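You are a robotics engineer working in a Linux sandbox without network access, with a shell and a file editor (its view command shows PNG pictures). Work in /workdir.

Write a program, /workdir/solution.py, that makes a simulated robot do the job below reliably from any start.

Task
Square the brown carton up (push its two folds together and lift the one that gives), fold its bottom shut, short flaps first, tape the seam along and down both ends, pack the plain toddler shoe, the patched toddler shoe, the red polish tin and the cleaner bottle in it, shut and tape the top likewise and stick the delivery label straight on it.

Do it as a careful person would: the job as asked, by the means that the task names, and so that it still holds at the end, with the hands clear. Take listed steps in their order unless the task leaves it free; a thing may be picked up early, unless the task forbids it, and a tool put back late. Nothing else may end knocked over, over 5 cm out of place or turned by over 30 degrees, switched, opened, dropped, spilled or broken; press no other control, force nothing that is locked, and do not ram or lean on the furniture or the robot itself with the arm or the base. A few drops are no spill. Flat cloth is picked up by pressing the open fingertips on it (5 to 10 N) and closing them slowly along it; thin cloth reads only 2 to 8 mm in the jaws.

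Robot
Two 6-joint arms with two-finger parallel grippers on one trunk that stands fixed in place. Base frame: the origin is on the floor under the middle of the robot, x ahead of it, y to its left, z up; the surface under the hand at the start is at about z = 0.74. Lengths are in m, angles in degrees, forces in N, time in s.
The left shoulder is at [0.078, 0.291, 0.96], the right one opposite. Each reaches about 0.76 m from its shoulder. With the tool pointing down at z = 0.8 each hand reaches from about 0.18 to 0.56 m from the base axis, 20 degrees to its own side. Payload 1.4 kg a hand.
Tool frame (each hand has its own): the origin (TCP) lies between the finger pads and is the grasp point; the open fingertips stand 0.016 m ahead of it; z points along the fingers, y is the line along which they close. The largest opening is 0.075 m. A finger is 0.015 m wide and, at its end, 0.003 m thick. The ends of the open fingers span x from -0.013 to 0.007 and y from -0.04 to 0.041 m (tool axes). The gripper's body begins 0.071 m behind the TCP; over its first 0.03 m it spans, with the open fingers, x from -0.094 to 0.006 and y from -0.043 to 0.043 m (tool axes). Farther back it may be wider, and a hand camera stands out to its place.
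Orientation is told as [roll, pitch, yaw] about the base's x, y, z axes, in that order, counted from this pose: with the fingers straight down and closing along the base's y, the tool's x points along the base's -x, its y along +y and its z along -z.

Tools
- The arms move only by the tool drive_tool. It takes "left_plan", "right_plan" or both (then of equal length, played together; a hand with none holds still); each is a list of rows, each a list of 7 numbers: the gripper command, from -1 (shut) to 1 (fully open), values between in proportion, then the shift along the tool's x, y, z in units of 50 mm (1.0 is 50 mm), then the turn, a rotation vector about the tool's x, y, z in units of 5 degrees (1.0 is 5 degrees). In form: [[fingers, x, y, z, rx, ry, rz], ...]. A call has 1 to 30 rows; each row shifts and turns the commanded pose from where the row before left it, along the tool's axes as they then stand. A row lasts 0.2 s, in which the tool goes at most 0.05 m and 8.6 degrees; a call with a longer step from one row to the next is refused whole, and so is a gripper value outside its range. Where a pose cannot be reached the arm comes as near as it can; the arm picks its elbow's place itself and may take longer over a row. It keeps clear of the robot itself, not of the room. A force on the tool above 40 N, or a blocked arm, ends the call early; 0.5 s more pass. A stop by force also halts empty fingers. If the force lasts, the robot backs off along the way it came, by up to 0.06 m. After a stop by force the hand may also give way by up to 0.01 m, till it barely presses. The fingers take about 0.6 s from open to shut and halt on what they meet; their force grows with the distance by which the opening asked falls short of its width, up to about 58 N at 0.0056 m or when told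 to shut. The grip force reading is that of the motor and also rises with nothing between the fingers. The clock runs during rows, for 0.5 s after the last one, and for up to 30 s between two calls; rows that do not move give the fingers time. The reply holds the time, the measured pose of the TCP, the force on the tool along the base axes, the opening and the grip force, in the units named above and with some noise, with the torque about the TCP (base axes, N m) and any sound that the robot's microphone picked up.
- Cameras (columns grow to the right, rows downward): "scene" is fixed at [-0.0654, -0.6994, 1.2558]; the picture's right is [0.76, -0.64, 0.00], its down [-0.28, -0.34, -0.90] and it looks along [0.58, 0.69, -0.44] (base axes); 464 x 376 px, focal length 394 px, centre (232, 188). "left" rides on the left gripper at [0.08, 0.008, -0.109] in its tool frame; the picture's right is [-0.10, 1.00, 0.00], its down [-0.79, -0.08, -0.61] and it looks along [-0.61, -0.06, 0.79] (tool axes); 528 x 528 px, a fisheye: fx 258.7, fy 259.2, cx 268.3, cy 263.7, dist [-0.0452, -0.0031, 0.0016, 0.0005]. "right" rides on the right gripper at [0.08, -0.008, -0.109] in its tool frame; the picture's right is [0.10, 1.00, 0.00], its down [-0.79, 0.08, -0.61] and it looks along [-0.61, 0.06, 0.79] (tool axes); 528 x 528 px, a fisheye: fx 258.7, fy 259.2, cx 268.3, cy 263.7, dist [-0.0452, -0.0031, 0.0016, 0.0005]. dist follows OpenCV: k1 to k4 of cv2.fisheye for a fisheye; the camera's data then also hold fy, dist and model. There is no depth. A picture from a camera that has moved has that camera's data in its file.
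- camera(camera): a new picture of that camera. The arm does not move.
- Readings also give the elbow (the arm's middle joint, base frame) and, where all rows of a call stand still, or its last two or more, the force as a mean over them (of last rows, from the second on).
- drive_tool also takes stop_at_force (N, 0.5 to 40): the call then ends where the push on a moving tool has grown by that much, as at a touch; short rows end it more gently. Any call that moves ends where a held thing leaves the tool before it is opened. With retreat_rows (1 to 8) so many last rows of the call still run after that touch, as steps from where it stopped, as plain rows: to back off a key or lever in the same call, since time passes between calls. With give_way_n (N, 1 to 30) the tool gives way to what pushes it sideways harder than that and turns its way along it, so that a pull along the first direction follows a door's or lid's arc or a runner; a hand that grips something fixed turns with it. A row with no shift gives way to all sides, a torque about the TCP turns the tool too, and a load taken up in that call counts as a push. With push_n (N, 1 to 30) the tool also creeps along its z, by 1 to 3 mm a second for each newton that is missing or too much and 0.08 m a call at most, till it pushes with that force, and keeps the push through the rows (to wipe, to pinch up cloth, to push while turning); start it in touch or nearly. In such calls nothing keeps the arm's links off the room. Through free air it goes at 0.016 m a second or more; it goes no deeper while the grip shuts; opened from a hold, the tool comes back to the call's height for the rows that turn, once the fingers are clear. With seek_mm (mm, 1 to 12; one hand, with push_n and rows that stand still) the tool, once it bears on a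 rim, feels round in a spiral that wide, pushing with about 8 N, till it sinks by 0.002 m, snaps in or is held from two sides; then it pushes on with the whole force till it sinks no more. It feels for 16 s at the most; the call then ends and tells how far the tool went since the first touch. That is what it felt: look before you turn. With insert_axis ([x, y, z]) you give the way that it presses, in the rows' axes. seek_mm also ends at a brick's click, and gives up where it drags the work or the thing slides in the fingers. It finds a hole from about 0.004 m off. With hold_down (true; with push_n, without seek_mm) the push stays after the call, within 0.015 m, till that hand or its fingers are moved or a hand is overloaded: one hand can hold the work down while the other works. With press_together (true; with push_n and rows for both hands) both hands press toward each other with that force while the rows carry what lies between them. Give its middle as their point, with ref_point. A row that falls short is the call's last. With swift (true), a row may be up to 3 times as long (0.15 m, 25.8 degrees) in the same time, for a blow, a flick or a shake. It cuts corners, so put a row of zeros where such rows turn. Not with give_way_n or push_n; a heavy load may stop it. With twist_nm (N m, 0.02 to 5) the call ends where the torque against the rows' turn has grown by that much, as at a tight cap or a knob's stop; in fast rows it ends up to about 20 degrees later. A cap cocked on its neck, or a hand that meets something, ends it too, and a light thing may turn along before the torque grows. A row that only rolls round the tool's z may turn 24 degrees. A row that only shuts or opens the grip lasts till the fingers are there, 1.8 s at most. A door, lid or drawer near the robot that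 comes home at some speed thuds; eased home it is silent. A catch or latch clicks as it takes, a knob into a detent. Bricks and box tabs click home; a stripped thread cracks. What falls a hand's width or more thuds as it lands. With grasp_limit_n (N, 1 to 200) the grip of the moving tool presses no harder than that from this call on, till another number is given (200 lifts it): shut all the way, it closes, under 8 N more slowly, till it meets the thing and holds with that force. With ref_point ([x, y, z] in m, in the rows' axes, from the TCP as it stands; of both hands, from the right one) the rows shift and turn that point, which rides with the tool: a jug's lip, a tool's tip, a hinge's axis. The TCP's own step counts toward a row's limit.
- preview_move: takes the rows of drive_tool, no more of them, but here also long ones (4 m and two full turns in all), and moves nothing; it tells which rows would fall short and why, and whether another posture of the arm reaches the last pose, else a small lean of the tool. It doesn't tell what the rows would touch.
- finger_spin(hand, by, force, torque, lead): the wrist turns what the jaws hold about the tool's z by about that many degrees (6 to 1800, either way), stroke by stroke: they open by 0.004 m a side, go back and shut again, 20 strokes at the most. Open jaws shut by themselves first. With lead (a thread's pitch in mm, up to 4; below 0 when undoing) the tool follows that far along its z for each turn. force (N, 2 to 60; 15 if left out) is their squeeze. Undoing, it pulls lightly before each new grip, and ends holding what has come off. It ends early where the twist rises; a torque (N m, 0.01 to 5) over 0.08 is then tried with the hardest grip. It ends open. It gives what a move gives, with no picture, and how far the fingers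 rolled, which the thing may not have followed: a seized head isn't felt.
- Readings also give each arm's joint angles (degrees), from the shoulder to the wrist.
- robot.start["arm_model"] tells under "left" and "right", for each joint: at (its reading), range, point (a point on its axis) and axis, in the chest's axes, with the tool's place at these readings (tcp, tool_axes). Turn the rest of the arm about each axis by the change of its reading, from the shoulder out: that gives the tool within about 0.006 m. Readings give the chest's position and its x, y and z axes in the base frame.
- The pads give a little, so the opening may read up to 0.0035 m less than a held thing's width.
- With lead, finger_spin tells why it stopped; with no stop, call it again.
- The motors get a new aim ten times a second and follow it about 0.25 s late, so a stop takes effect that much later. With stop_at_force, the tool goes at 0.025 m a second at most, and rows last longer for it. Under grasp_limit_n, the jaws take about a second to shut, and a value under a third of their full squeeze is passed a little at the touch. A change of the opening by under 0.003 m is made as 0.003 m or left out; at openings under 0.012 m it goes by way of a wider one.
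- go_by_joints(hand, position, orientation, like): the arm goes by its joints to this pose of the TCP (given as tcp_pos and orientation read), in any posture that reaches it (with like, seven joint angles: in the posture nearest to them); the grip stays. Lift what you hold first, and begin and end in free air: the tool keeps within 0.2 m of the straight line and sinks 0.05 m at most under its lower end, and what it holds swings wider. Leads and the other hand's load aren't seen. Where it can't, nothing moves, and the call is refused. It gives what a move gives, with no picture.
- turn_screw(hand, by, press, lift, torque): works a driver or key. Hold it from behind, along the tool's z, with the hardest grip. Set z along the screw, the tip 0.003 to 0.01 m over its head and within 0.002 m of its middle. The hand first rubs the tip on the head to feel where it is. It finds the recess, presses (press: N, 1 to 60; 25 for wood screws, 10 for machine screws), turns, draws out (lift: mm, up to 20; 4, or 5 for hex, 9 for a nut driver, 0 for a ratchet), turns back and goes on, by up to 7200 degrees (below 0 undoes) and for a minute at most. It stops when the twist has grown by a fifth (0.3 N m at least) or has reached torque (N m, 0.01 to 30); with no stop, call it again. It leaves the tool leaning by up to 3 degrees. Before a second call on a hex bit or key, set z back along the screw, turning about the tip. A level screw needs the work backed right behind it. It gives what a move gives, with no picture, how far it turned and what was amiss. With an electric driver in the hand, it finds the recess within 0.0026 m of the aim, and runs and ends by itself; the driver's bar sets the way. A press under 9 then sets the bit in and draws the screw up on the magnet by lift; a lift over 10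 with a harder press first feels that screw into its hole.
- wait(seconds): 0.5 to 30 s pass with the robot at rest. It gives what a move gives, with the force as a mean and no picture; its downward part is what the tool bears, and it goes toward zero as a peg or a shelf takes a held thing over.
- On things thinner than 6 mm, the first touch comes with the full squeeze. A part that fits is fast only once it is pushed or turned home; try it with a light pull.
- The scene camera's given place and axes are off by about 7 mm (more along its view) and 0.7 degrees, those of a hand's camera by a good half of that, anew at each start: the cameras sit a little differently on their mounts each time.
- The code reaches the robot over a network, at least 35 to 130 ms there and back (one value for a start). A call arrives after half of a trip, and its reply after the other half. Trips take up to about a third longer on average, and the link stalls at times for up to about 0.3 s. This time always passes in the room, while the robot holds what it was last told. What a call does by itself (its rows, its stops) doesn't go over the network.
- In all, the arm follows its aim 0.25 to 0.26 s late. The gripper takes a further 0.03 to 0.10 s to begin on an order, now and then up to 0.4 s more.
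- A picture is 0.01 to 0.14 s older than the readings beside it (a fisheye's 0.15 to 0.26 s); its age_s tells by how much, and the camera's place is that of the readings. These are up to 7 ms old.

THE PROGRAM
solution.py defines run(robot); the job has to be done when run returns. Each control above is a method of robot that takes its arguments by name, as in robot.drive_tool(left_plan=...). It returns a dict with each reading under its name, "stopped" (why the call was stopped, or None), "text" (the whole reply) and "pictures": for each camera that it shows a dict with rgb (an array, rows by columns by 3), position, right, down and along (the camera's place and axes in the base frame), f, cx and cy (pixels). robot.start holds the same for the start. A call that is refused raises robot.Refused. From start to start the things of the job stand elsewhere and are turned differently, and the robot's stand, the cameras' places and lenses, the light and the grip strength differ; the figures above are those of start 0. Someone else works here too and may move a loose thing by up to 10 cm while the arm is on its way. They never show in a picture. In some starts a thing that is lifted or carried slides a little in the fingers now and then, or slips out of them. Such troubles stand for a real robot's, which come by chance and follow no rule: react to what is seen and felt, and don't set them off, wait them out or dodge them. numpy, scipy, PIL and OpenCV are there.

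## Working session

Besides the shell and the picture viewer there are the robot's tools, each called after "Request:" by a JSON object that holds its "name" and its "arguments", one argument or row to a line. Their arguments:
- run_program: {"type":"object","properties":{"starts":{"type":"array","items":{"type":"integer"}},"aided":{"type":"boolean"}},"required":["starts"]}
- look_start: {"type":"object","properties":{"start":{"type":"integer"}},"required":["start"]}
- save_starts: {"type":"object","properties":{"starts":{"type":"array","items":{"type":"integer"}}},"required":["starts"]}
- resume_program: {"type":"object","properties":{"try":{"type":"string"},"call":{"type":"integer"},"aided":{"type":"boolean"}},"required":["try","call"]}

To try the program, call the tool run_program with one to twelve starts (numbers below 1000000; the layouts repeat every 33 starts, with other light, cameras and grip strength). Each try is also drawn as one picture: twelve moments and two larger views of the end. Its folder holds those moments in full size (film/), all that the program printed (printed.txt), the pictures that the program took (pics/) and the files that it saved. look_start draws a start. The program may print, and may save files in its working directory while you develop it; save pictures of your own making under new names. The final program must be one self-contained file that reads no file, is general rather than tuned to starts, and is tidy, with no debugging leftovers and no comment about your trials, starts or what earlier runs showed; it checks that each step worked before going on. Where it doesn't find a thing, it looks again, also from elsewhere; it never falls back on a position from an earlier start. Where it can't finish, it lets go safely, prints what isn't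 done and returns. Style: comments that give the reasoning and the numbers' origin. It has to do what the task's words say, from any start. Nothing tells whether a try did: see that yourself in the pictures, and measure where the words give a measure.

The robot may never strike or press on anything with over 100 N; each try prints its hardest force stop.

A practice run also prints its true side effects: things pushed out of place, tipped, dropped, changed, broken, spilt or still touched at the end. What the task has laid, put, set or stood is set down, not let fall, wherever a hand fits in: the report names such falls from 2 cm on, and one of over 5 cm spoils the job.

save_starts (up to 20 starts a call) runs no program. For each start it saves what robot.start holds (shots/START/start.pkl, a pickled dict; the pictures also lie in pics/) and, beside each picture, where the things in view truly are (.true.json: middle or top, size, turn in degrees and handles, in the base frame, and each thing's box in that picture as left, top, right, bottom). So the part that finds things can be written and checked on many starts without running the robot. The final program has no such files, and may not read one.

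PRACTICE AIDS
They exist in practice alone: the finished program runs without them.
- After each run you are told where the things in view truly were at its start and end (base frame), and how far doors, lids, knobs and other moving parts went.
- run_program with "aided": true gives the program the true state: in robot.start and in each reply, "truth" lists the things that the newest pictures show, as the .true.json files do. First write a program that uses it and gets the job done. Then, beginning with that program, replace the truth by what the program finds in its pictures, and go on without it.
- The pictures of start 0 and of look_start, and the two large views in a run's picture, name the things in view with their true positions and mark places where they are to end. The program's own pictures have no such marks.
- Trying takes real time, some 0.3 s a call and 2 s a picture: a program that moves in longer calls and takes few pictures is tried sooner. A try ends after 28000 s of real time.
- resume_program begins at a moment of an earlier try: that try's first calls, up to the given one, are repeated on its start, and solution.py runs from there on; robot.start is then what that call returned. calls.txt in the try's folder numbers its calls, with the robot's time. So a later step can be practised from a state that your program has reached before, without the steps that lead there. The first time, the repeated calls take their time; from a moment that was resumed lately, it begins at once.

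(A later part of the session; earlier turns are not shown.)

```bash
cd /workdir; ls; wc -l fin/* src/* *.py
```

```text
__pycache__
ba0.py
ba1.py
ba2.py
build.sh
dry.py
dumptrue.py
exp_pack.py
fin
fitk.py
go.py
last.sh
lay.py
lg.sh
mont.py
o1.py
o10.py
o11.py
o2.py
o3.py
o4.py
o5.py
o6.py
o7.py
o8.py
o9.py
off.py
pics
reach.py
runs
shape.py
shots
show.py
solution.py
src
start0
sv.py
t1.py
t2.py
t3.py
t_cal.py
t_find.py
t_fit.py
t_model.py
t_true.py
v
vlib.py
zoom.py
   204 fin/a_kin.py
    29 fin/b_cam.py
    57 fin/c_shape.py
   220 fin/d_rig.py
    96 fin/e_calib.py
   248 fin/f_see.py
   189 fin/g_scene.py
    37 src/cam.py
    61 src/dev.py
    24 src/exp.py
   142 src/expbase.py
   134 src/kin.py
    41 src/probe1.py
    28 src/probe2.py
    23 src/probe3.py
    21 src/probe_base.py
     1 src/resume.py
   260 src/rig.py
    50 src/shape.py
   313 src/stages.py
    47 ba0.py
    43 ba1.py
    50 ba2.py
    26 dry.py
    12 dumptrue.py
    27 exp_pack.py
    18 fitk.py
     8 go.py
    30 lay.py
    10 mont.py
    28 o1.py
    16 o10.py
    55 o11.py
    16 o2.py
    36 o3.py
    13 o4.py
    38 o5.py
    43 o6.py
    16 o7.py
    15 o8.py
    20 o9.py
    34 off.py
     3 reach.py
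    20 shape.py
    12 show.py
  1022 solution.py
     3 sv.py
    16 t1.py
    10 t2.py
    22 t3.py
     8 t_cal.py
    11 t_find.py
     8 t_fit.py
    42 t_model.py
    20 t_true.py
    10 vlib.py
     9 zoom.py
  3995 total
```

```bash
cd /workdir; cat fin/a_kin.py fin/b_cam.py fin/c_shape.py
```

```text
import collections
import functools
import itertools
import math
import numpy as np
import cv2
from scipy import ndimage, optimize, spatial
from scipy.spatial.transform import Rotation

UP = np.array([0.0, 0.0, 1.0])
TABLE_Z = 0.74
HANDS = ("left", "right")
SIDE = {"left": 1.0, "right": -1.0}
FINGERS_DOWN = np.diag([-1.0, 1.0, -1.0])  # the tool's axes at orientation [0, 0, 0]


def vec(*a):
    return np.array(a, float)


def unit(v):
    v = np.asarray(v, float)
    return v / math.sqrt(v @ v)


def cross(a, b):
    return vec(a[1] * b[2] - a[2] * b[1], a[2] * b[0] - a[0] * b[2], a[0] * b[1] - a[1] * b[0])


def cs(deg):
    return math.cos(math.radians(deg)), math.sin(math.radians(deg))


def rot(axis, deg):
    x, y, z = unit(axis)
    c, s = cs(deg)
    k = 1 - c
    return np.array([[c + x * x * k, x * y * k - z * s, x * z * k + y * s],
                     [x * y * k + z * s, c + y * y * k, y * z * k - x * s],
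                     [x * z * k - y * s, y * z * k + x * s, c + z * z * k]])


def rot_z(deg):
    return rot(UP, deg)


def wrap(deg):
    return (deg + 180.0) % 360.0 - 180.0


def heading(v):
    return math.degrees(math.atan2(v[1], v[0]))


def turn_between(r0, r1):
    """Rotation vector in degrees, in r0's axes, that takes r0 to r1."""
    return np.degrees(Rotation.from_matrix(r0.T @ r1).as_rotvec())


def from_rpy(rpy):
    return Rotation.from_euler("xyz", rpy, degrees=True).as_matrix() @ FINGERS_DOWN


def to_rpy(r):
    return Rotation.from_matrix(r @ FINGERS_DOWN).as_euler("xyz", degrees=True)


def tool_axes(z, x):
    """Tool axes with the fingers along z and the camera's side (tool x) as near to x as may be."""
    z = unit(z)
    x = unit(np.asarray(x, float) - np.dot(x, z) * z)
    return np.column_stack([x, cross(z, x), z])


# Link lengths and joint ranges, read off robot.start["arm_model"].
SHOULDER_Z, SHOULDER_R, UPPER_ARM = 0.96, 0.02, 0.264
FOREARM = (0.245, 0.06)
WRIST_LINK, HAND_LENGTH, TCP_OFFSET = 0.074, 0.1663, 0.044
JOINT_LO = vec(-148, -88, 2, -88, 2, -118)
JOINT_HI = vec(173, 118, 175, 88, 178, 118)


def arm_base(hand):
    return vec(0.06, 0.3 * SIDE[hand], SHOULDER_Z)


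def arm_frames(hand, q):
    """Points along the arm (shoulder, elbow, wrist pitch, wrist, TCP) and the tool's axes."""
    s, y = SIDE[hand], vec(0, 1, 0)
    r = rot_z(-s * q[0])
    shoulder = arm_base(hand) + r @ vec(SHOULDER_R, 0, 0)
    r = r @ rot(y, q[1])
    elbow = shoulder + r @ vec(0, 0, UPPER_ARM)
    r = r @ rot(y, q[2] - 90)
    pitch = elbow + r @ vec(FOREARM[0], 0, FOREARM[1])
    r = r @ rot(y, q[3])
    wrist = pitch + r @ vec(WRIST_LINK, 0, 0)
    r = r @ rot_z(s * (q[4] - 90)) @ rot(vec(1, 0, 0), -s * q[5])
    tcp = wrist + r @ vec(HAND_LENGTH, 0, -TCP_OFFSET)
    return [shoulder, elbow, pitch, wrist, tcp], r @ np.array([[0, 0, 1.0], [0, 1, 0], [-1, 0, 0]])


def joints_for(hand, pose):
    """Joint angles for a tool pose (elbow up, reaching forward), or None beyond the arm's length."""
    s, r = SIDE[hand], pose.r
    w = pose.p - HAND_LENGTH * r[:, 2] - TCP_OFFSET * r[:, 0] - arm_base(hand)
    yaw = math.atan2(w[1], w[0])
    c, n = math.cos(yaw), math.sin(yaw)
    local = np.array([[c, n, 0], [-n, c, 0], [0, 0, 1.0]]) @ r
    z = local[:, 2]
    pitch = math.atan2(-z[2], z[0])
    if pitch < -math.pi / 2:
        pitch += 2 * math.pi
    swing = math.asin(max(-1.0, min(1.0, z[1])))
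    out = math.hypot(w[0], w[1]) - SHOULDER_R - WRIST_LINK * math.cos(pitch)
    high = w[2] + WRIST_LINK * math.sin(pitch)
    span, fore = math.hypot(out, high), math.hypot(*FOREARM)
    bend = (span ** 2 - UPPER_ARM ** 2 - fore ** 2) / (2 * UPPER_ARM * fore)
    if abs(bend) >= 1:
        return None
    bend = math.acos(bend)
    q2 = math.atan2(out, high) - math.atan2(fore * math.sin(bend), UPPER_ARM + fore * math.cos(bend))
    q3 = bend + math.atan2(FOREARM[1], FOREARM[0])
    q4 = (pitch - q2 - q3 + 1.5 * math.pi) % (2 * math.pi) - math.pi
    below = vec(-math.sin(pitch), 0, -math.cos(pitch))
    roll = math.atan2(np.dot(cross(below, local[:, 0]), z), np.dot(below, local[:, 0]))
    return np.degrees([-s * yaw, q2, q3, q4, math.pi / 2 + s * swing, -s * roll])


def margin(hand, *poses):
    """Degrees left to the nearest joint stop in these tool poses; below 0 where one is out of reach."""
    least = 90.0
    for pose in poses:
        q = joints_for(hand, pose)
        if q is None:
            return -90.0
        least = min(least, np.min(q - JOINT_LO), np.min(JOINT_HI - q), (q[2] - 20) / 2)  # the elbow is straight at 14
    return float(least)


class Trouble(Exception):
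    """A step did not work out."""


class Pose:
    """A place and axes in the base frame; for a hand also the force that it is to press with there."""

    def __init__(self, p, r=np.eye(3), push=(0, 0, 0)):
        self.p, self.r, self.push = np.array(p, float), np.array(r, float), np.array(push, float)

    def __matmul__(self, other):
        return Pose(self.at(other.p), self.r @ other.r, self.push)

    def at(self, local):
        return np.asarray(local, float) @ self.r.T + self.p

    def local(self, points):
        return (np.asarray(points, float) - self.p) @ self.r

    def inverse(self):
        return Pose(-self.r.T @ self.p, self.r.T)

    def shifted(self, by):
        return Pose(self.p + by, self.r, self.push)

    def pressing(self, push):
        return Pose(self.p, self.r, push)

    def toward(self, other, share):
        turn = Rotation.from_rotvec(np.radians(turn_between(self.r, other.r)) * share).as_matrix()
        return Pose(self.p + (other.p - self.p) * share, self.r @ turn, self.push + (other.push - self.push) * share)


def tool_pose(hand, q):
    points, r = arm_frames(hand, q)
    return Pose(points[-1], r)


def nudged(pose, by):
    return pose @ Pose(by[:3], Rotation.from_rotvec(np.radians(by[3:])).as_matrix())


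class Arm:
    """Where an arm's hand and camera truly lie for its joint readings."""

    # The likely sizes of its errors (m and degrees): the joints' zeros, the place of its foot, the camera's mount.
    LIKELY = np.array([(0.6, 0.6, 0.6, 1.8, 1.8, 1.8), (0.0045, 0.0045, 0.0015, 0.3, 0.3, 0.01), (0.0035,) * 3 + (0.3,) * 3])

    def __init__(self, hand, mount, errors=np.zeros((3, 6))):
        foot = Pose(arm_base(hand))
        self.hand, self.zeros, self.mount = hand, errors[0], nudged(mount, errors[2])
        # Pictures of the table show the feet 1.2 mm low and leaning back by 0.85 degrees on average.
        self.stand = nudged(foot, errors[1] + vec(0, 0, -0.0012, 0, -0.85, 0)) @ foot.inverse()

    def unread(self, q):
        """What the readings leave out: the zeros, and half a degree of droop in a level wrist."""
        return self.zeros + vec(0, 0, 0, 0.5 * cs(q[1] + q[2] + q[3] - 90)[0], 0, 0)

    def pose(self, q):
        return self.stand @ tool_pose(self.hand, q + self.unread(q))

    def readings(self, pose):
        q = joints_for(self.hand, self.stand.inverse() @ pose)
        return None if q is None else q - self.unread(q)


class Picture:
    """A hand camera's fisheye picture with its lens and pose: maps between pixels and places."""

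    def __init__(self, data):
        self.rgb = np.asarray(data["rgb"])
        u, _, vt = np.linalg.svd(np.column_stack([data["right"], data["down"], data["along"]]))
        self.pose = Pose(data["position"], u @ vt)
        self.f = vec(data["f"], data["fy"])
        self.c = vec(data["cx"], data["cy"]) - 0.5  # the pixels' middles lie on whole numbers here
        self.angles = np.linspace(0, 1.6, 400)
        self.radii = self.angles * (1 + sum(k * self.angles ** (2 * i + 2) for i, k in enumerate(data["dist"])))

    def pixels(self, points):
        q = self.pose.local(points)
        out = np.maximum(np.hypot(q[..., :1], q[..., 1:2]), 1e-12)
        return q[..., :2] / out * np.interp(np.arctan2(out, q[..., 2:]), self.angles, self.radii) * self.f + self.c

    def rays(self, pixels):
        q = (np.asarray(pixels, float) - self.c) / self.f
        out = np.maximum(np.hypot(q[..., :1], q[..., 1:]), 1e-12)
        angle = np.interp(out, self.radii, self.angles)
        return np.concatenate([q / out * np.sin(angle), np.cos(angle)], axis=-1) @ self.pose.r.T

    def sample(self, image, points):
        """The values of an image of this picture's size where the points show in it."""
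        at = self.pixels(points).astype(np.float32)
        return cv2.remap(image, at[..., 0], at[..., 1], cv2.INTER_LINEAR)


def line_of_balls(a, b, radius, step=None):
    count = 2 + int(np.linalg.norm(np.subtract(b, a)) / (step or radius))
    balls = np.full((count, 4), radius)
    balls[:, :3] = a + np.arange(count)[:, None] / (count - 1) * np.subtract(b, a)
    return balls


@functools.lru_cache
def finger_balls(opening):
    """The two fingers, as balls (x, y, z, radius) in the tool frame. Each is a wedge, measured in the pictures."""
    balls = []
    for z, back, front, thick in ((0.0145, -0.007, 0.0, 0.003), (0.007, -0.014, 0.001, 0.0045), (0.0, -0.021, 0.002, 0.006),
                                  (-0.01, -0.031, 0.004, 0.008), (-0.02, -0.041, 0.005, 0.011),
                                  (-0.03, -0.051, 0.006, 0.015), (-0.04, -0.062, 0.008, 0.02), (-0.053, -0.09, 0.01, 0.026)):
        for side in (-1, 1):
            y = side * (opening + thick) / 2
            balls.append(line_of_balls((back + thick / 2, y, z), (front - thick / 2, y, z), thick / 2, 0.012))
    return np.vstack(balls)


BODY_BALLS = np.vstack([line_of_balls((-0.088, y, -0.078), (-0.002, y, -0.078), 0.014, 0.018) for y in (-0.033, -0.011, 0.011, 0.033)]
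                       + [line_of_balls((-0.044, 0, -0.11), (-0.044, 0, -0.175), 0.03, 0.02),  # the gripper's motor
                          line_of_balls((-0.01, 0, -0.11), (0.07, 0, -0.12), 0.008, 0.015), [[0.08, 0, -0.12, 0.02]]])  # camera


def placed(pose, balls):
    return np.column_stack([pose.at(balls[:, :3]), balls[:, 3]])


def balls_at(hand, q, opening, held=np.zeros((0, 4))):
    """The arm from the elbow on, the hand and what it holds, at joint angles q, in the base frame."""
    (shoulder, elbow, pitch, wrist, tcp), r = arm_frames(hand, q)
    motor = wrist + 0.06 * cross(unit(wrist - pitch), unit(cross(UP, shoulder - arm_base(hand))))
    return np.vstack([placed(Pose(tcp, r), np.vstack([finger_balls(round(opening, 3)), BODY_BALLS, held])),
                      line_of_balls(elbow, pitch, 0.04), line_of_balls(pitch, motor, 0.033), line_of_balls(wrist, motor, 0.032)])


def hand_balls(hand, pose, opening, *held):
    return balls_at(hand, joints_for(hand, pose), opening, *held)


def gap_between(a, b):
    return float(np.min(spatial.distance.cdist(a[:, :3], b[:, :3]) - a[:, 3:] - b[:, 3]))


def gap_to_block(balls, block, half):
    out = np.abs(block.local(balls[:, :3])) - half
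    return float(np.min(np.linalg.norm(np.maximum(out, 0), axis=1) + np.minimum(out.max(axis=1), 0) - balls[:, 3]))


def block_balls(block, half):
    """Balls that fill a box."""
    radius = max(min(half), 0.012)
    spans = [np.linspace(-1, 1, 2 + int(1.5 * (h - radius) / radius)) * (h - radius) if h > radius else (0,) for h in half]
    return np.array([(*block.at(middle), radius) for middle in itertools.product(*spans)])
```

```bash
cd /workdir; cat fin/d_rig.py fin/e_calib.py
```

```text
def give_under(hand, q, point, force):
    """Degrees by which each joint yields to a force on a point (tool frame) of the hand."""
    if not force.any():
        return np.zeros(6)
    here = tool_pose(hand, q).at(point)
    levers = [(tool_pose(hand, q + 0.01 * step).at(point) - here) / math.radians(0.01) for step in np.eye(6)]
    return np.degrees(np.array(levers) @ force / JOINT_STIFFNESS)


def find_way(start, end, free):
    """Joint postures from start to end with free straight legs between them: two random trees, then short cuts."""
    if free(start, end):
        return [start, end]
    chance = np.random.default_rng(0)
    trees = [[[start]], [[end]]]  # each branch is the way from its root
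    for turn in range(600):
        mine, theirs = trees[turn % 2], trees[1 - turn % 2]
        shares = chance.dirichlet((1, 1, 1))
        aim = shares @ [start, end, RAISED] + chance.normal(size=6) * (5 + turn / 15)
        aim = np.clip(aim, JOINT_LO + vec(6, 6, 30, 6, 6, 6), JOINT_HI - 6)
        branch = min(mine, key=lambda way: np.abs((way[-1] - aim) * SWEEP).sum())
        aim = branch[-1] + (aim - branch[-1]) * chance.uniform(0.2, 1)
        if not free(branch[-1], aim):
            continue
        mine.append(branch + [aim])
        for facing in sorted(theirs, key=lambda way: np.abs((way[-1] - aim) * SWEEP).sum())[:2]:
            if free(aim, facing[-1]):
                way = (mine[-1] + facing[::-1])[::-1 if turn % 2 else 1]
                short = [0]
                while short[-1] < len(way) - 1:
                    short.append(next(i for i in range(len(way) - 1, short[-1], -1)
                                      if i == short[-1] + 1 or free(way[short[-1]], way[i])))
                return [way[i] for i in short]
    return None


OTHER = {"left": "right", "right": "left"}
SWEEP = np.radians(vec(0.55, 0.55, 0.45, 0.28, 0.2, 0.12))  # m that the hand goes, at most, for a degree of each joint
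RAISED = vec(0, 0, 60, 60, 90, 0)  # a posture with the hand high over the table
JOINT_STIFFNESS = vec(300, 1000, 1000, 13, 16, 11)  # N m / rad: torque readings over the joints' lag
PARKED = vec(-10, -10, 75, 70, 90, 0)  # out of the other hand's way and of its pictures
# A fingertip's middle and its corners: at the foot of the ramp, and at the end of the straight edge.
FINGERTIP, RAMP_END, EDGE_END = vec(-0.004, 0, 0.016), vec(-0.008, 0, 0.016), vec(0.001, 0, 0.016)

# What a hand holds, in the tool frame: its shape, its weight in N and middle, and the point that it pushes with.
Load = collections.namedtuple("Load", "balls weight middle point", defaults=(np.zeros((0, 4)), 0.0, FINGERTIP, FINGERTIP))
NO_LOAD = Load()


class Rig:
    """Moves the hands through true poses: the arms' errors and their give are taken out on the way."""

    def __init__(self, robot):
        self.robot, self.reply = robot, robot.start
        self.aim = {h: self.read_pose(h) for h in HANDS}  # what the controller was last told, as it reads it
        self.arms = {h: Arm(h, self.aim[h].inverse() @ Picture(robot.start["pictures"][h]).pose) for h in HANDS}
        self.goal = {h: self.pose(h) for h in HANDS}
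        self.adrift = {h: False for h in HANDS}
        self.trim = {h: np.zeros(6) for h in HANDS}
        self.grip = {h: 1.0 for h in HANDS}
        self.load = {h: NO_LOAD for h in HANDS}
        self.blocks = {"table": (Pose((0.5, 0, TABLE_Z - 0.1)), vec(2, 2, 0.1)),  # what travel keeps clear of
                       "stand": (Pose((-0.06, 0, 0.78)), vec(0.2, 0.45, 0.1))}

    def read_pose(self, hand):
        return Pose(self.reply[hand + "_tcp_pos"], from_rpy(self.reply[hand + "_orientation"]))

    def joints(self, hand):
        """The joint readings; the pose reading has more digits, so it is used where it can be."""
        q = joints_for(hand, self.read_pose(hand))
        return np.delete(self.reply[hand + "_joint angles"], 2) if q is None else q

    def pose(self, hand):
        """Where the hand truly is."""
        return self.arms[hand].pose(self.joints(hand))

    def opening(self, hand):
        return self.reply[hand + "_opening"]

    def wait(self, seconds):
        self.reply = self.robot.wait(seconds=seconds)

    def picture(self, hand):
        self.wait(0.5)  # a picture is up to 0.26 s old, and the hand has to be at rest by then
        picture = Picture(self.robot.camera(camera=hand)["pictures"][hand])
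        picture.pose = self.pose(hand) @ self.arms[hand].mount
        return picture

    def _command(self, hand, goal):
        q, load = self.arms[hand].readings(goal), self.load[hand]
        if q is not None:
            q = q + self.trim[hand] + give_under(hand, q, load.middle, load.weight * UP) + give_under(hand, q, load.point, goal.push)
        if q is None or max(np.max(JOINT_LO - q), np.max(q - JOINT_HI)) > 8:
            raise Trouble(f"the {hand} hand cannot reach {np.round(goal.p, 3)}")
        # A few degrees beyond a wrist stop: keep the TCP's place and give up that much of the turn.
        place, low, high = tool_pose(hand, q).p, JOINT_LO + 0.3, JOINT_HI - 0.3
        for _ in range(6):
            if np.all((low <= q) & (q <= high)):
                break
            near = joints_for(hand, Pose(place, tool_pose(hand, np.clip(q, low, high)).r))
            q = q if near is None else near
        return tool_pose(hand, np.clip(q, low, high))

    def move(self, speed=0.15, spin=35.0, rest=0, **named):
        """Drives one hand or both through lists of poses, in step; other names go to drive_tool."""
        paths = {h: named.pop(h) for h in HANDS if h in named}
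        paths = {h: [self.goal[h]] + ([p] if isinstance(p, Pose) else list(p)) for h, p in paths.items()}
        legs = max(len(p) for p in paths.values()) - 1
        for path in paths.values():
            path += [path[-1]] * (legs + 1 - len(path))
        seconds = [max(max(np.linalg.norm(p[i + 1].p - p[i].p) / speed,
                           np.linalg.norm(turn_between(p[i].r, p[i + 1].r)) / spin,
                           np.linalg.norm(p[i + 1].push - p[i].push) / 10.0) for p in paths.values()) + 1e-6
                   for i in range(legs)]
        clock = np.concatenate([[0], np.cumsum(seconds)])
        places = np.interp(np.linspace(0, clock[-1], int(clock[-1] / 0.2) + 2)[1:], clock, np.arange(legs + 1))
        legs_at = np.minimum(places.astype(int), legs - 1)
        aims = {h: [self._command(h, path[i].toward(path[i + 1], s - i)) for i, s in zip(legs_at, places)]
                for h, path in paths.items()}
        for h, path in paths.items():
            aims[h] += [aims[h][-1]] * rest
            self.goal[h] = path[-1]
        return self._play(aims, named)

    def _play(self, aims, options):
        """Sends the aims as rows. Returns whether a touch that was asked for ended them; any other stop is trouble."""
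        rows = {h: [] for h in aims}
        for i in range(len(next(iter(aims.values())))):
            # A row may go 50 mm and 8.6 degrees; longer ones are split, for both hands alike.
            pairs = {h: (steps[i - 1] if i else self.aim[h], steps[i]) for h, steps in aims.items()}
            parts = 1 + int(max(max(np.linalg.norm(b.p - a.p) / 0.049, np.linalg.norm(turn_between(a.r, b.r)) / 8.4)
                                for a, b in pairs.values()))
            for h, (a, b) in pairs.items():
                rows[h] += [a.toward(b, (k + 1) / parts) for k in range(parts)]
        for first in range(0, len(next(iter(rows.values()))), 30):
            plans = {}
            for h, steps in rows.items():
                plans[h + "_plan"] = []
                for step in steps[first:first + 30]:
                    was = self.aim[h]
                    plans[h + "_plan"].append([self.grip[h], *(was.local(step.p) / 0.05).tolist(),
                                               *(turn_between(was.r, step.r) / 5).tolist()])
                    self.aim[h] = step
            self.reply = self.robot.drive_tool(**plans, **options)
            why = self.reply["stopped"] or ("a row fell short" if "short" in self.reply["text"] else None)
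            if why:
                # The controller has taken about the places that both hands got to as their new aims.
                self.aim = {h: self.read_pose(h) for h in HANDS}
                self.goal = {h: self.pose(h) for h in HANDS}
                self.adrift = {h: True for h in HANDS}
                if "stop_at_force" not in options:
                    raise Trouble(f"a move was stopped: {why}")
                return True
        return False

    def balls(self, hand, pose=None, opening=None):
        opening = (self.grip[hand] + 1) * 0.0375 if opening is None else opening
        return balls_at(hand, joints_for(hand, pose or self.goal[hand]), opening, self.load[hand].balls)

    def room(self, balls, *but):
        """The least gap between the balls and the known things, but for those whose names begin so."""
        return min(gap_to_block(balls, *block) for name, block in self.blocks.items() if not name.startswith(but))

    def travel(self, hand, goal, room=0.03, speed=0.21):
        """Free travel by the joints, round the known things and the other arm."""
        self.anchor(hand)
        other, opening = self.balls(OTHER[hand]), (self.grip[hand] + 1) * 0.0375

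        def gaps(q):
            balls = balls_at(hand, q, opening, self.load[hand].balls)
            return balls[0, :3], vec(gap_between(balls, other), *(gap_to_block(balls, *b) for b in self.blocks.values()))

        def clear(q):
            # Near either end less room will do, but it has to grow with the distance from there.
            tip, have = gaps(q)
            need = [gap - 0.003 + 0.3 * np.linalg.norm(tip - place) for place, gap in at_ends]
            return np.all(have >= np.minimum(room, np.min(need, axis=0)))

        def free(a, b):
            shares = np.linspace(0, 1, 2 + int(np.abs((b - a) * SWEEP).sum() / 0.02))[1:]
            return all(clear(a + (b - a) * k) for k in shares[np.argsort(abs(shares - 0.5))])

        self.trim[hand] = np.zeros(6)
        ends = [joints_for(hand, pose) for pose in (self.goal[hand], goal)]
        if ends[0] is None or ends[1] is None:
            raise Trouble(f"the {hand} hand cannot reach {np.round(goal.p, 3)}")
        at_ends = [gaps(q) for q in ends]
        way = find_way(*ends, free)
        if way is None:
            raise Trouble(f"the {hand} hand finds no free way to {np.round(goal.p, 3)}")
        poses = [tool_pose(hand, a + (b - a) * k) for a, b in zip(way, way[1:])
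                 for k in np.linspace(0, 1, 2 + int(np.abs(b - a).max() / 5))[1:]]
        self.move(speed=speed, spin=speed * 180, **{hand: poses})

    def park(self, *hands):
        for h in hands:
            if np.linalg.norm(self.goal[h].p - tool_pose(h, PARKED).p) > 0.01:
                self.travel(h, tool_pose(h, PARKED))

    def anchor(self, hand):
        """In free air, after a stop: make the controller's aim known again, for rows only tell steps from it."""
        if self.adrift[hand]:
            read = self.read_pose(hand)
            self.reply = self.robot.go_by_joints(hand=hand, position=read.p.tolist(), orientation=to_rpy(read.r).tolist())
            self.aim[hand], self.goal[hand], self.adrift[hand] = read, self.pose(hand), False

    def settle(self, *hands):
        """In free air: lead the joints by what friction and sag have left them short of the goal."""
        for h in hands:
            miss = self.arms[h].readings(self.goal[h]) - self.joints(h)
            self.trim[h] = np.clip(self.trim[h] + 0.8 * miss, -4, 4)
        self.move(**{h: self.goal[h] for h in hands})

    def fingers(self, rows=3, force=200, **openings):
        """Sets the openings (in m; 0 shuts) of one hand or both, and the most that they squeeze with."""
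        for h, opening in openings.items():
            self.grip[h] = float(np.clip(opening / 0.0375 - 1, -1, 1))
        self._play({h: [self.aim[h]] * rows for h in openings}, {"grasp_limit_n": force})


MAP_X, MAP_Y = (0.08, 0.92), (-0.95, 0.6)  # the part of the table's plane that is looked at


def table_grid(step):
    """Places on the table's plane: rows run along x, columns along y."""
    x, y = np.meshgrid(np.arange(*MAP_X, step), np.arange(*MAP_Y, step), indexing="ij")
    return np.stack([x, y, np.full_like(x, TABLE_Z)], axis=-1)


def tints(picture):
    """log(red / green) and log(blue / green) of each pixel: they hardly change with light and shade."""
    rgb = np.log(cv2.GaussianBlur(picture.rgb.astype(np.float32), (0, 0), 0.7) + 2)
    return rgb[..., 0::2] - rgb[..., 1:2]


def is_teal(picture):
    """The table's paint, loosely: about 0.7 of red and 0.93 of blue to its green, whatever the colour cast."""
    tint = tints(picture)
    return (tint[..., 0] < -0.2) & (tint[..., 1] > -0.25) & (picture.rgb[..., 1] > 25)


def table_marks(picture):
    """The scuffs in the table's paint, seen as from straight above: their places and SIFT descriptors."""
    grid = table_grid(0.001)
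    paint = picture.sample(is_teal(picture).astype(np.uint8), grid)
    paint = cv2.erode(cv2.morphologyEx(paint, cv2.MORPH_CLOSE, np.ones((25, 25))), np.ones((15, 15)))
    paint &= np.linalg.norm(grid - picture.pose.p, axis=-1) < 0.6  # farther off, a scuff is a blur
    scuffs = np.clip((picture.sample(tints(picture)[..., 0], grid) + 0.8) * 200, 0, 255).astype(np.uint8)
    sift = cv2.SIFT_create(contrastThreshold=0.012, edgeThreshold=20)
    spots = list({k.pt: cv2.KeyPoint(*k.pt, k.size, 0, k.response, k.octave)
                  for k in sift.detect(scuffs, paint) if k.size < 16}.values())
    if len(spots) < 8:
        return None
    spots, looks = sift.compute(scuffs, spots)
    return grid[0, 0] + 0.001 * np.array([(k.pt[1], k.pt[0], 0) for k in spots]), looks


def shared_marks(pictures):
    """Marks that two pictures share: both pictures' numbers, and the ray to the mark in each camera's axes."""
    marks = [table_marks(picture) for picture in pictures]
    pairs, rays = [], []
    for i, j in itertools.combinations([i for i, m in enumerate(marks) if m], 2):
        unlike = spatial.distance.cdist(marks[i][1], marks[j][1])
        unlike[spatial.distance.cdist(marks[i][0], marks[j][0]) > 0.1] = 1e4  # 6 degrees at 0.4 m, twice over
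        best, second = np.sort(unlike, axis=1)[:, :2].T
        sure = (best < 0.8 * second) & (best < 250)
        a, b = marks[i][0][sure], marks[j][0][unlike.argmin(axis=1)[sure]]
        agree = cv2.findHomography(a[:, :2], b[:, :2], cv2.RANSAC, 0.002)[1] if len(a) >= 8 else None
        if agree is not None and agree.sum() >= 8:
            for k in np.random.default_rng(0).permutation(np.flatnonzero(agree))[:25]:
                pairs.append((i, j))
                rays.append((pictures[i].pose.local(a[k]), pictures[j].pose.local(b[k])))
    return np.array(pairs), np.array(rays)


def calibrate(shots, mounts):
    """Finds how both arms and their cameras truly lie, from pictures of the table, and returns them as Arms.

    A shot is (hand, joint readings, picture). The rays to a mark have to meet on the table. Each unknown is
    counted in its likely size; each picture may be off by 0.8 mm and 0.15 degrees of play in the gears.
    The pictures get their true poses.
    """
    pairs, rays = shared_marks([picture for _, _, picture in shots])
    seen = np.bincount(pairs.ravel().astype(int), minlength=len(shots))
    if min(sum(n > 0 for n, shot in zip(seen, shots) if shot[0] == h) for h in HANDS) < 5:
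        raise Trouble("too few marks on the table to calibrate by")
    sizes = np.vstack([Arm.LIKELY, Arm.LIKELY, np.tile(np.repeat((0.0008, 0.15), 3), (len(shots), 1))]).ravel()

    def model(x):
        x = (x * sizes).reshape(-1, 6)
        arms = {h: Arm(h, mounts[h], x[3 * i:3 * i + 3]) for i, h in enumerate(HANDS)}
        return arms, [nudged(arms[h].pose(q) @ arms[h].mount, play) for (h, q, _), play in zip(shots, x[6:])]

    def misses(x):
        poses = model(x)[1]
        eyes, axes = np.array([p.p for p in poses])[pairs], np.array([p.r for p in poses])[pairs]
        ways = np.einsum("...ij,...j", axes, rays)
        sights = ways * (TABLE_Z - eyes[..., 2:]) / ways[..., 2:]
        apart = (eyes + sights)[:, 0, :2] - (eyes + sights)[:, 1, :2]
        # A mark is good to 2 mrad, more on a slanting ray.
        return (apart / (0.002 * np.mean(np.sum(sights ** 2, axis=-1) / -sights[..., 2], axis=1))[:, None]).ravel()

    x = np.zeros(len(sizes))
    for turn, tolerance in enumerate((100, 20, 6, 3, 2, 2, 2, 2)):
        miss = misses(x)
        if turn in (0, 1, 4):
            slopes = np.column_stack([(misses(x + 0.01 * step) - miss) / 0.01 for step in np.eye(len(x))])
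        weighed = slopes.T / (1 + (miss / tolerance) ** 2)
        x = x - np.linalg.solve(weighed @ slopes + np.eye(len(x)), weighed @ miss + x)
    arms, poses = model(x)
    log("calibrate", len(pairs), seen, "miss", np.median(abs(miss)).round(2), "play", np.sqrt(np.mean(x[36:] ** 2)).round(2), "errors", np.sqrt(np.mean(x[:36] ** 2)).round(2))
    for (_, _, picture), pose in zip(shots, poses):
        picture.pose = pose
    return arms
```

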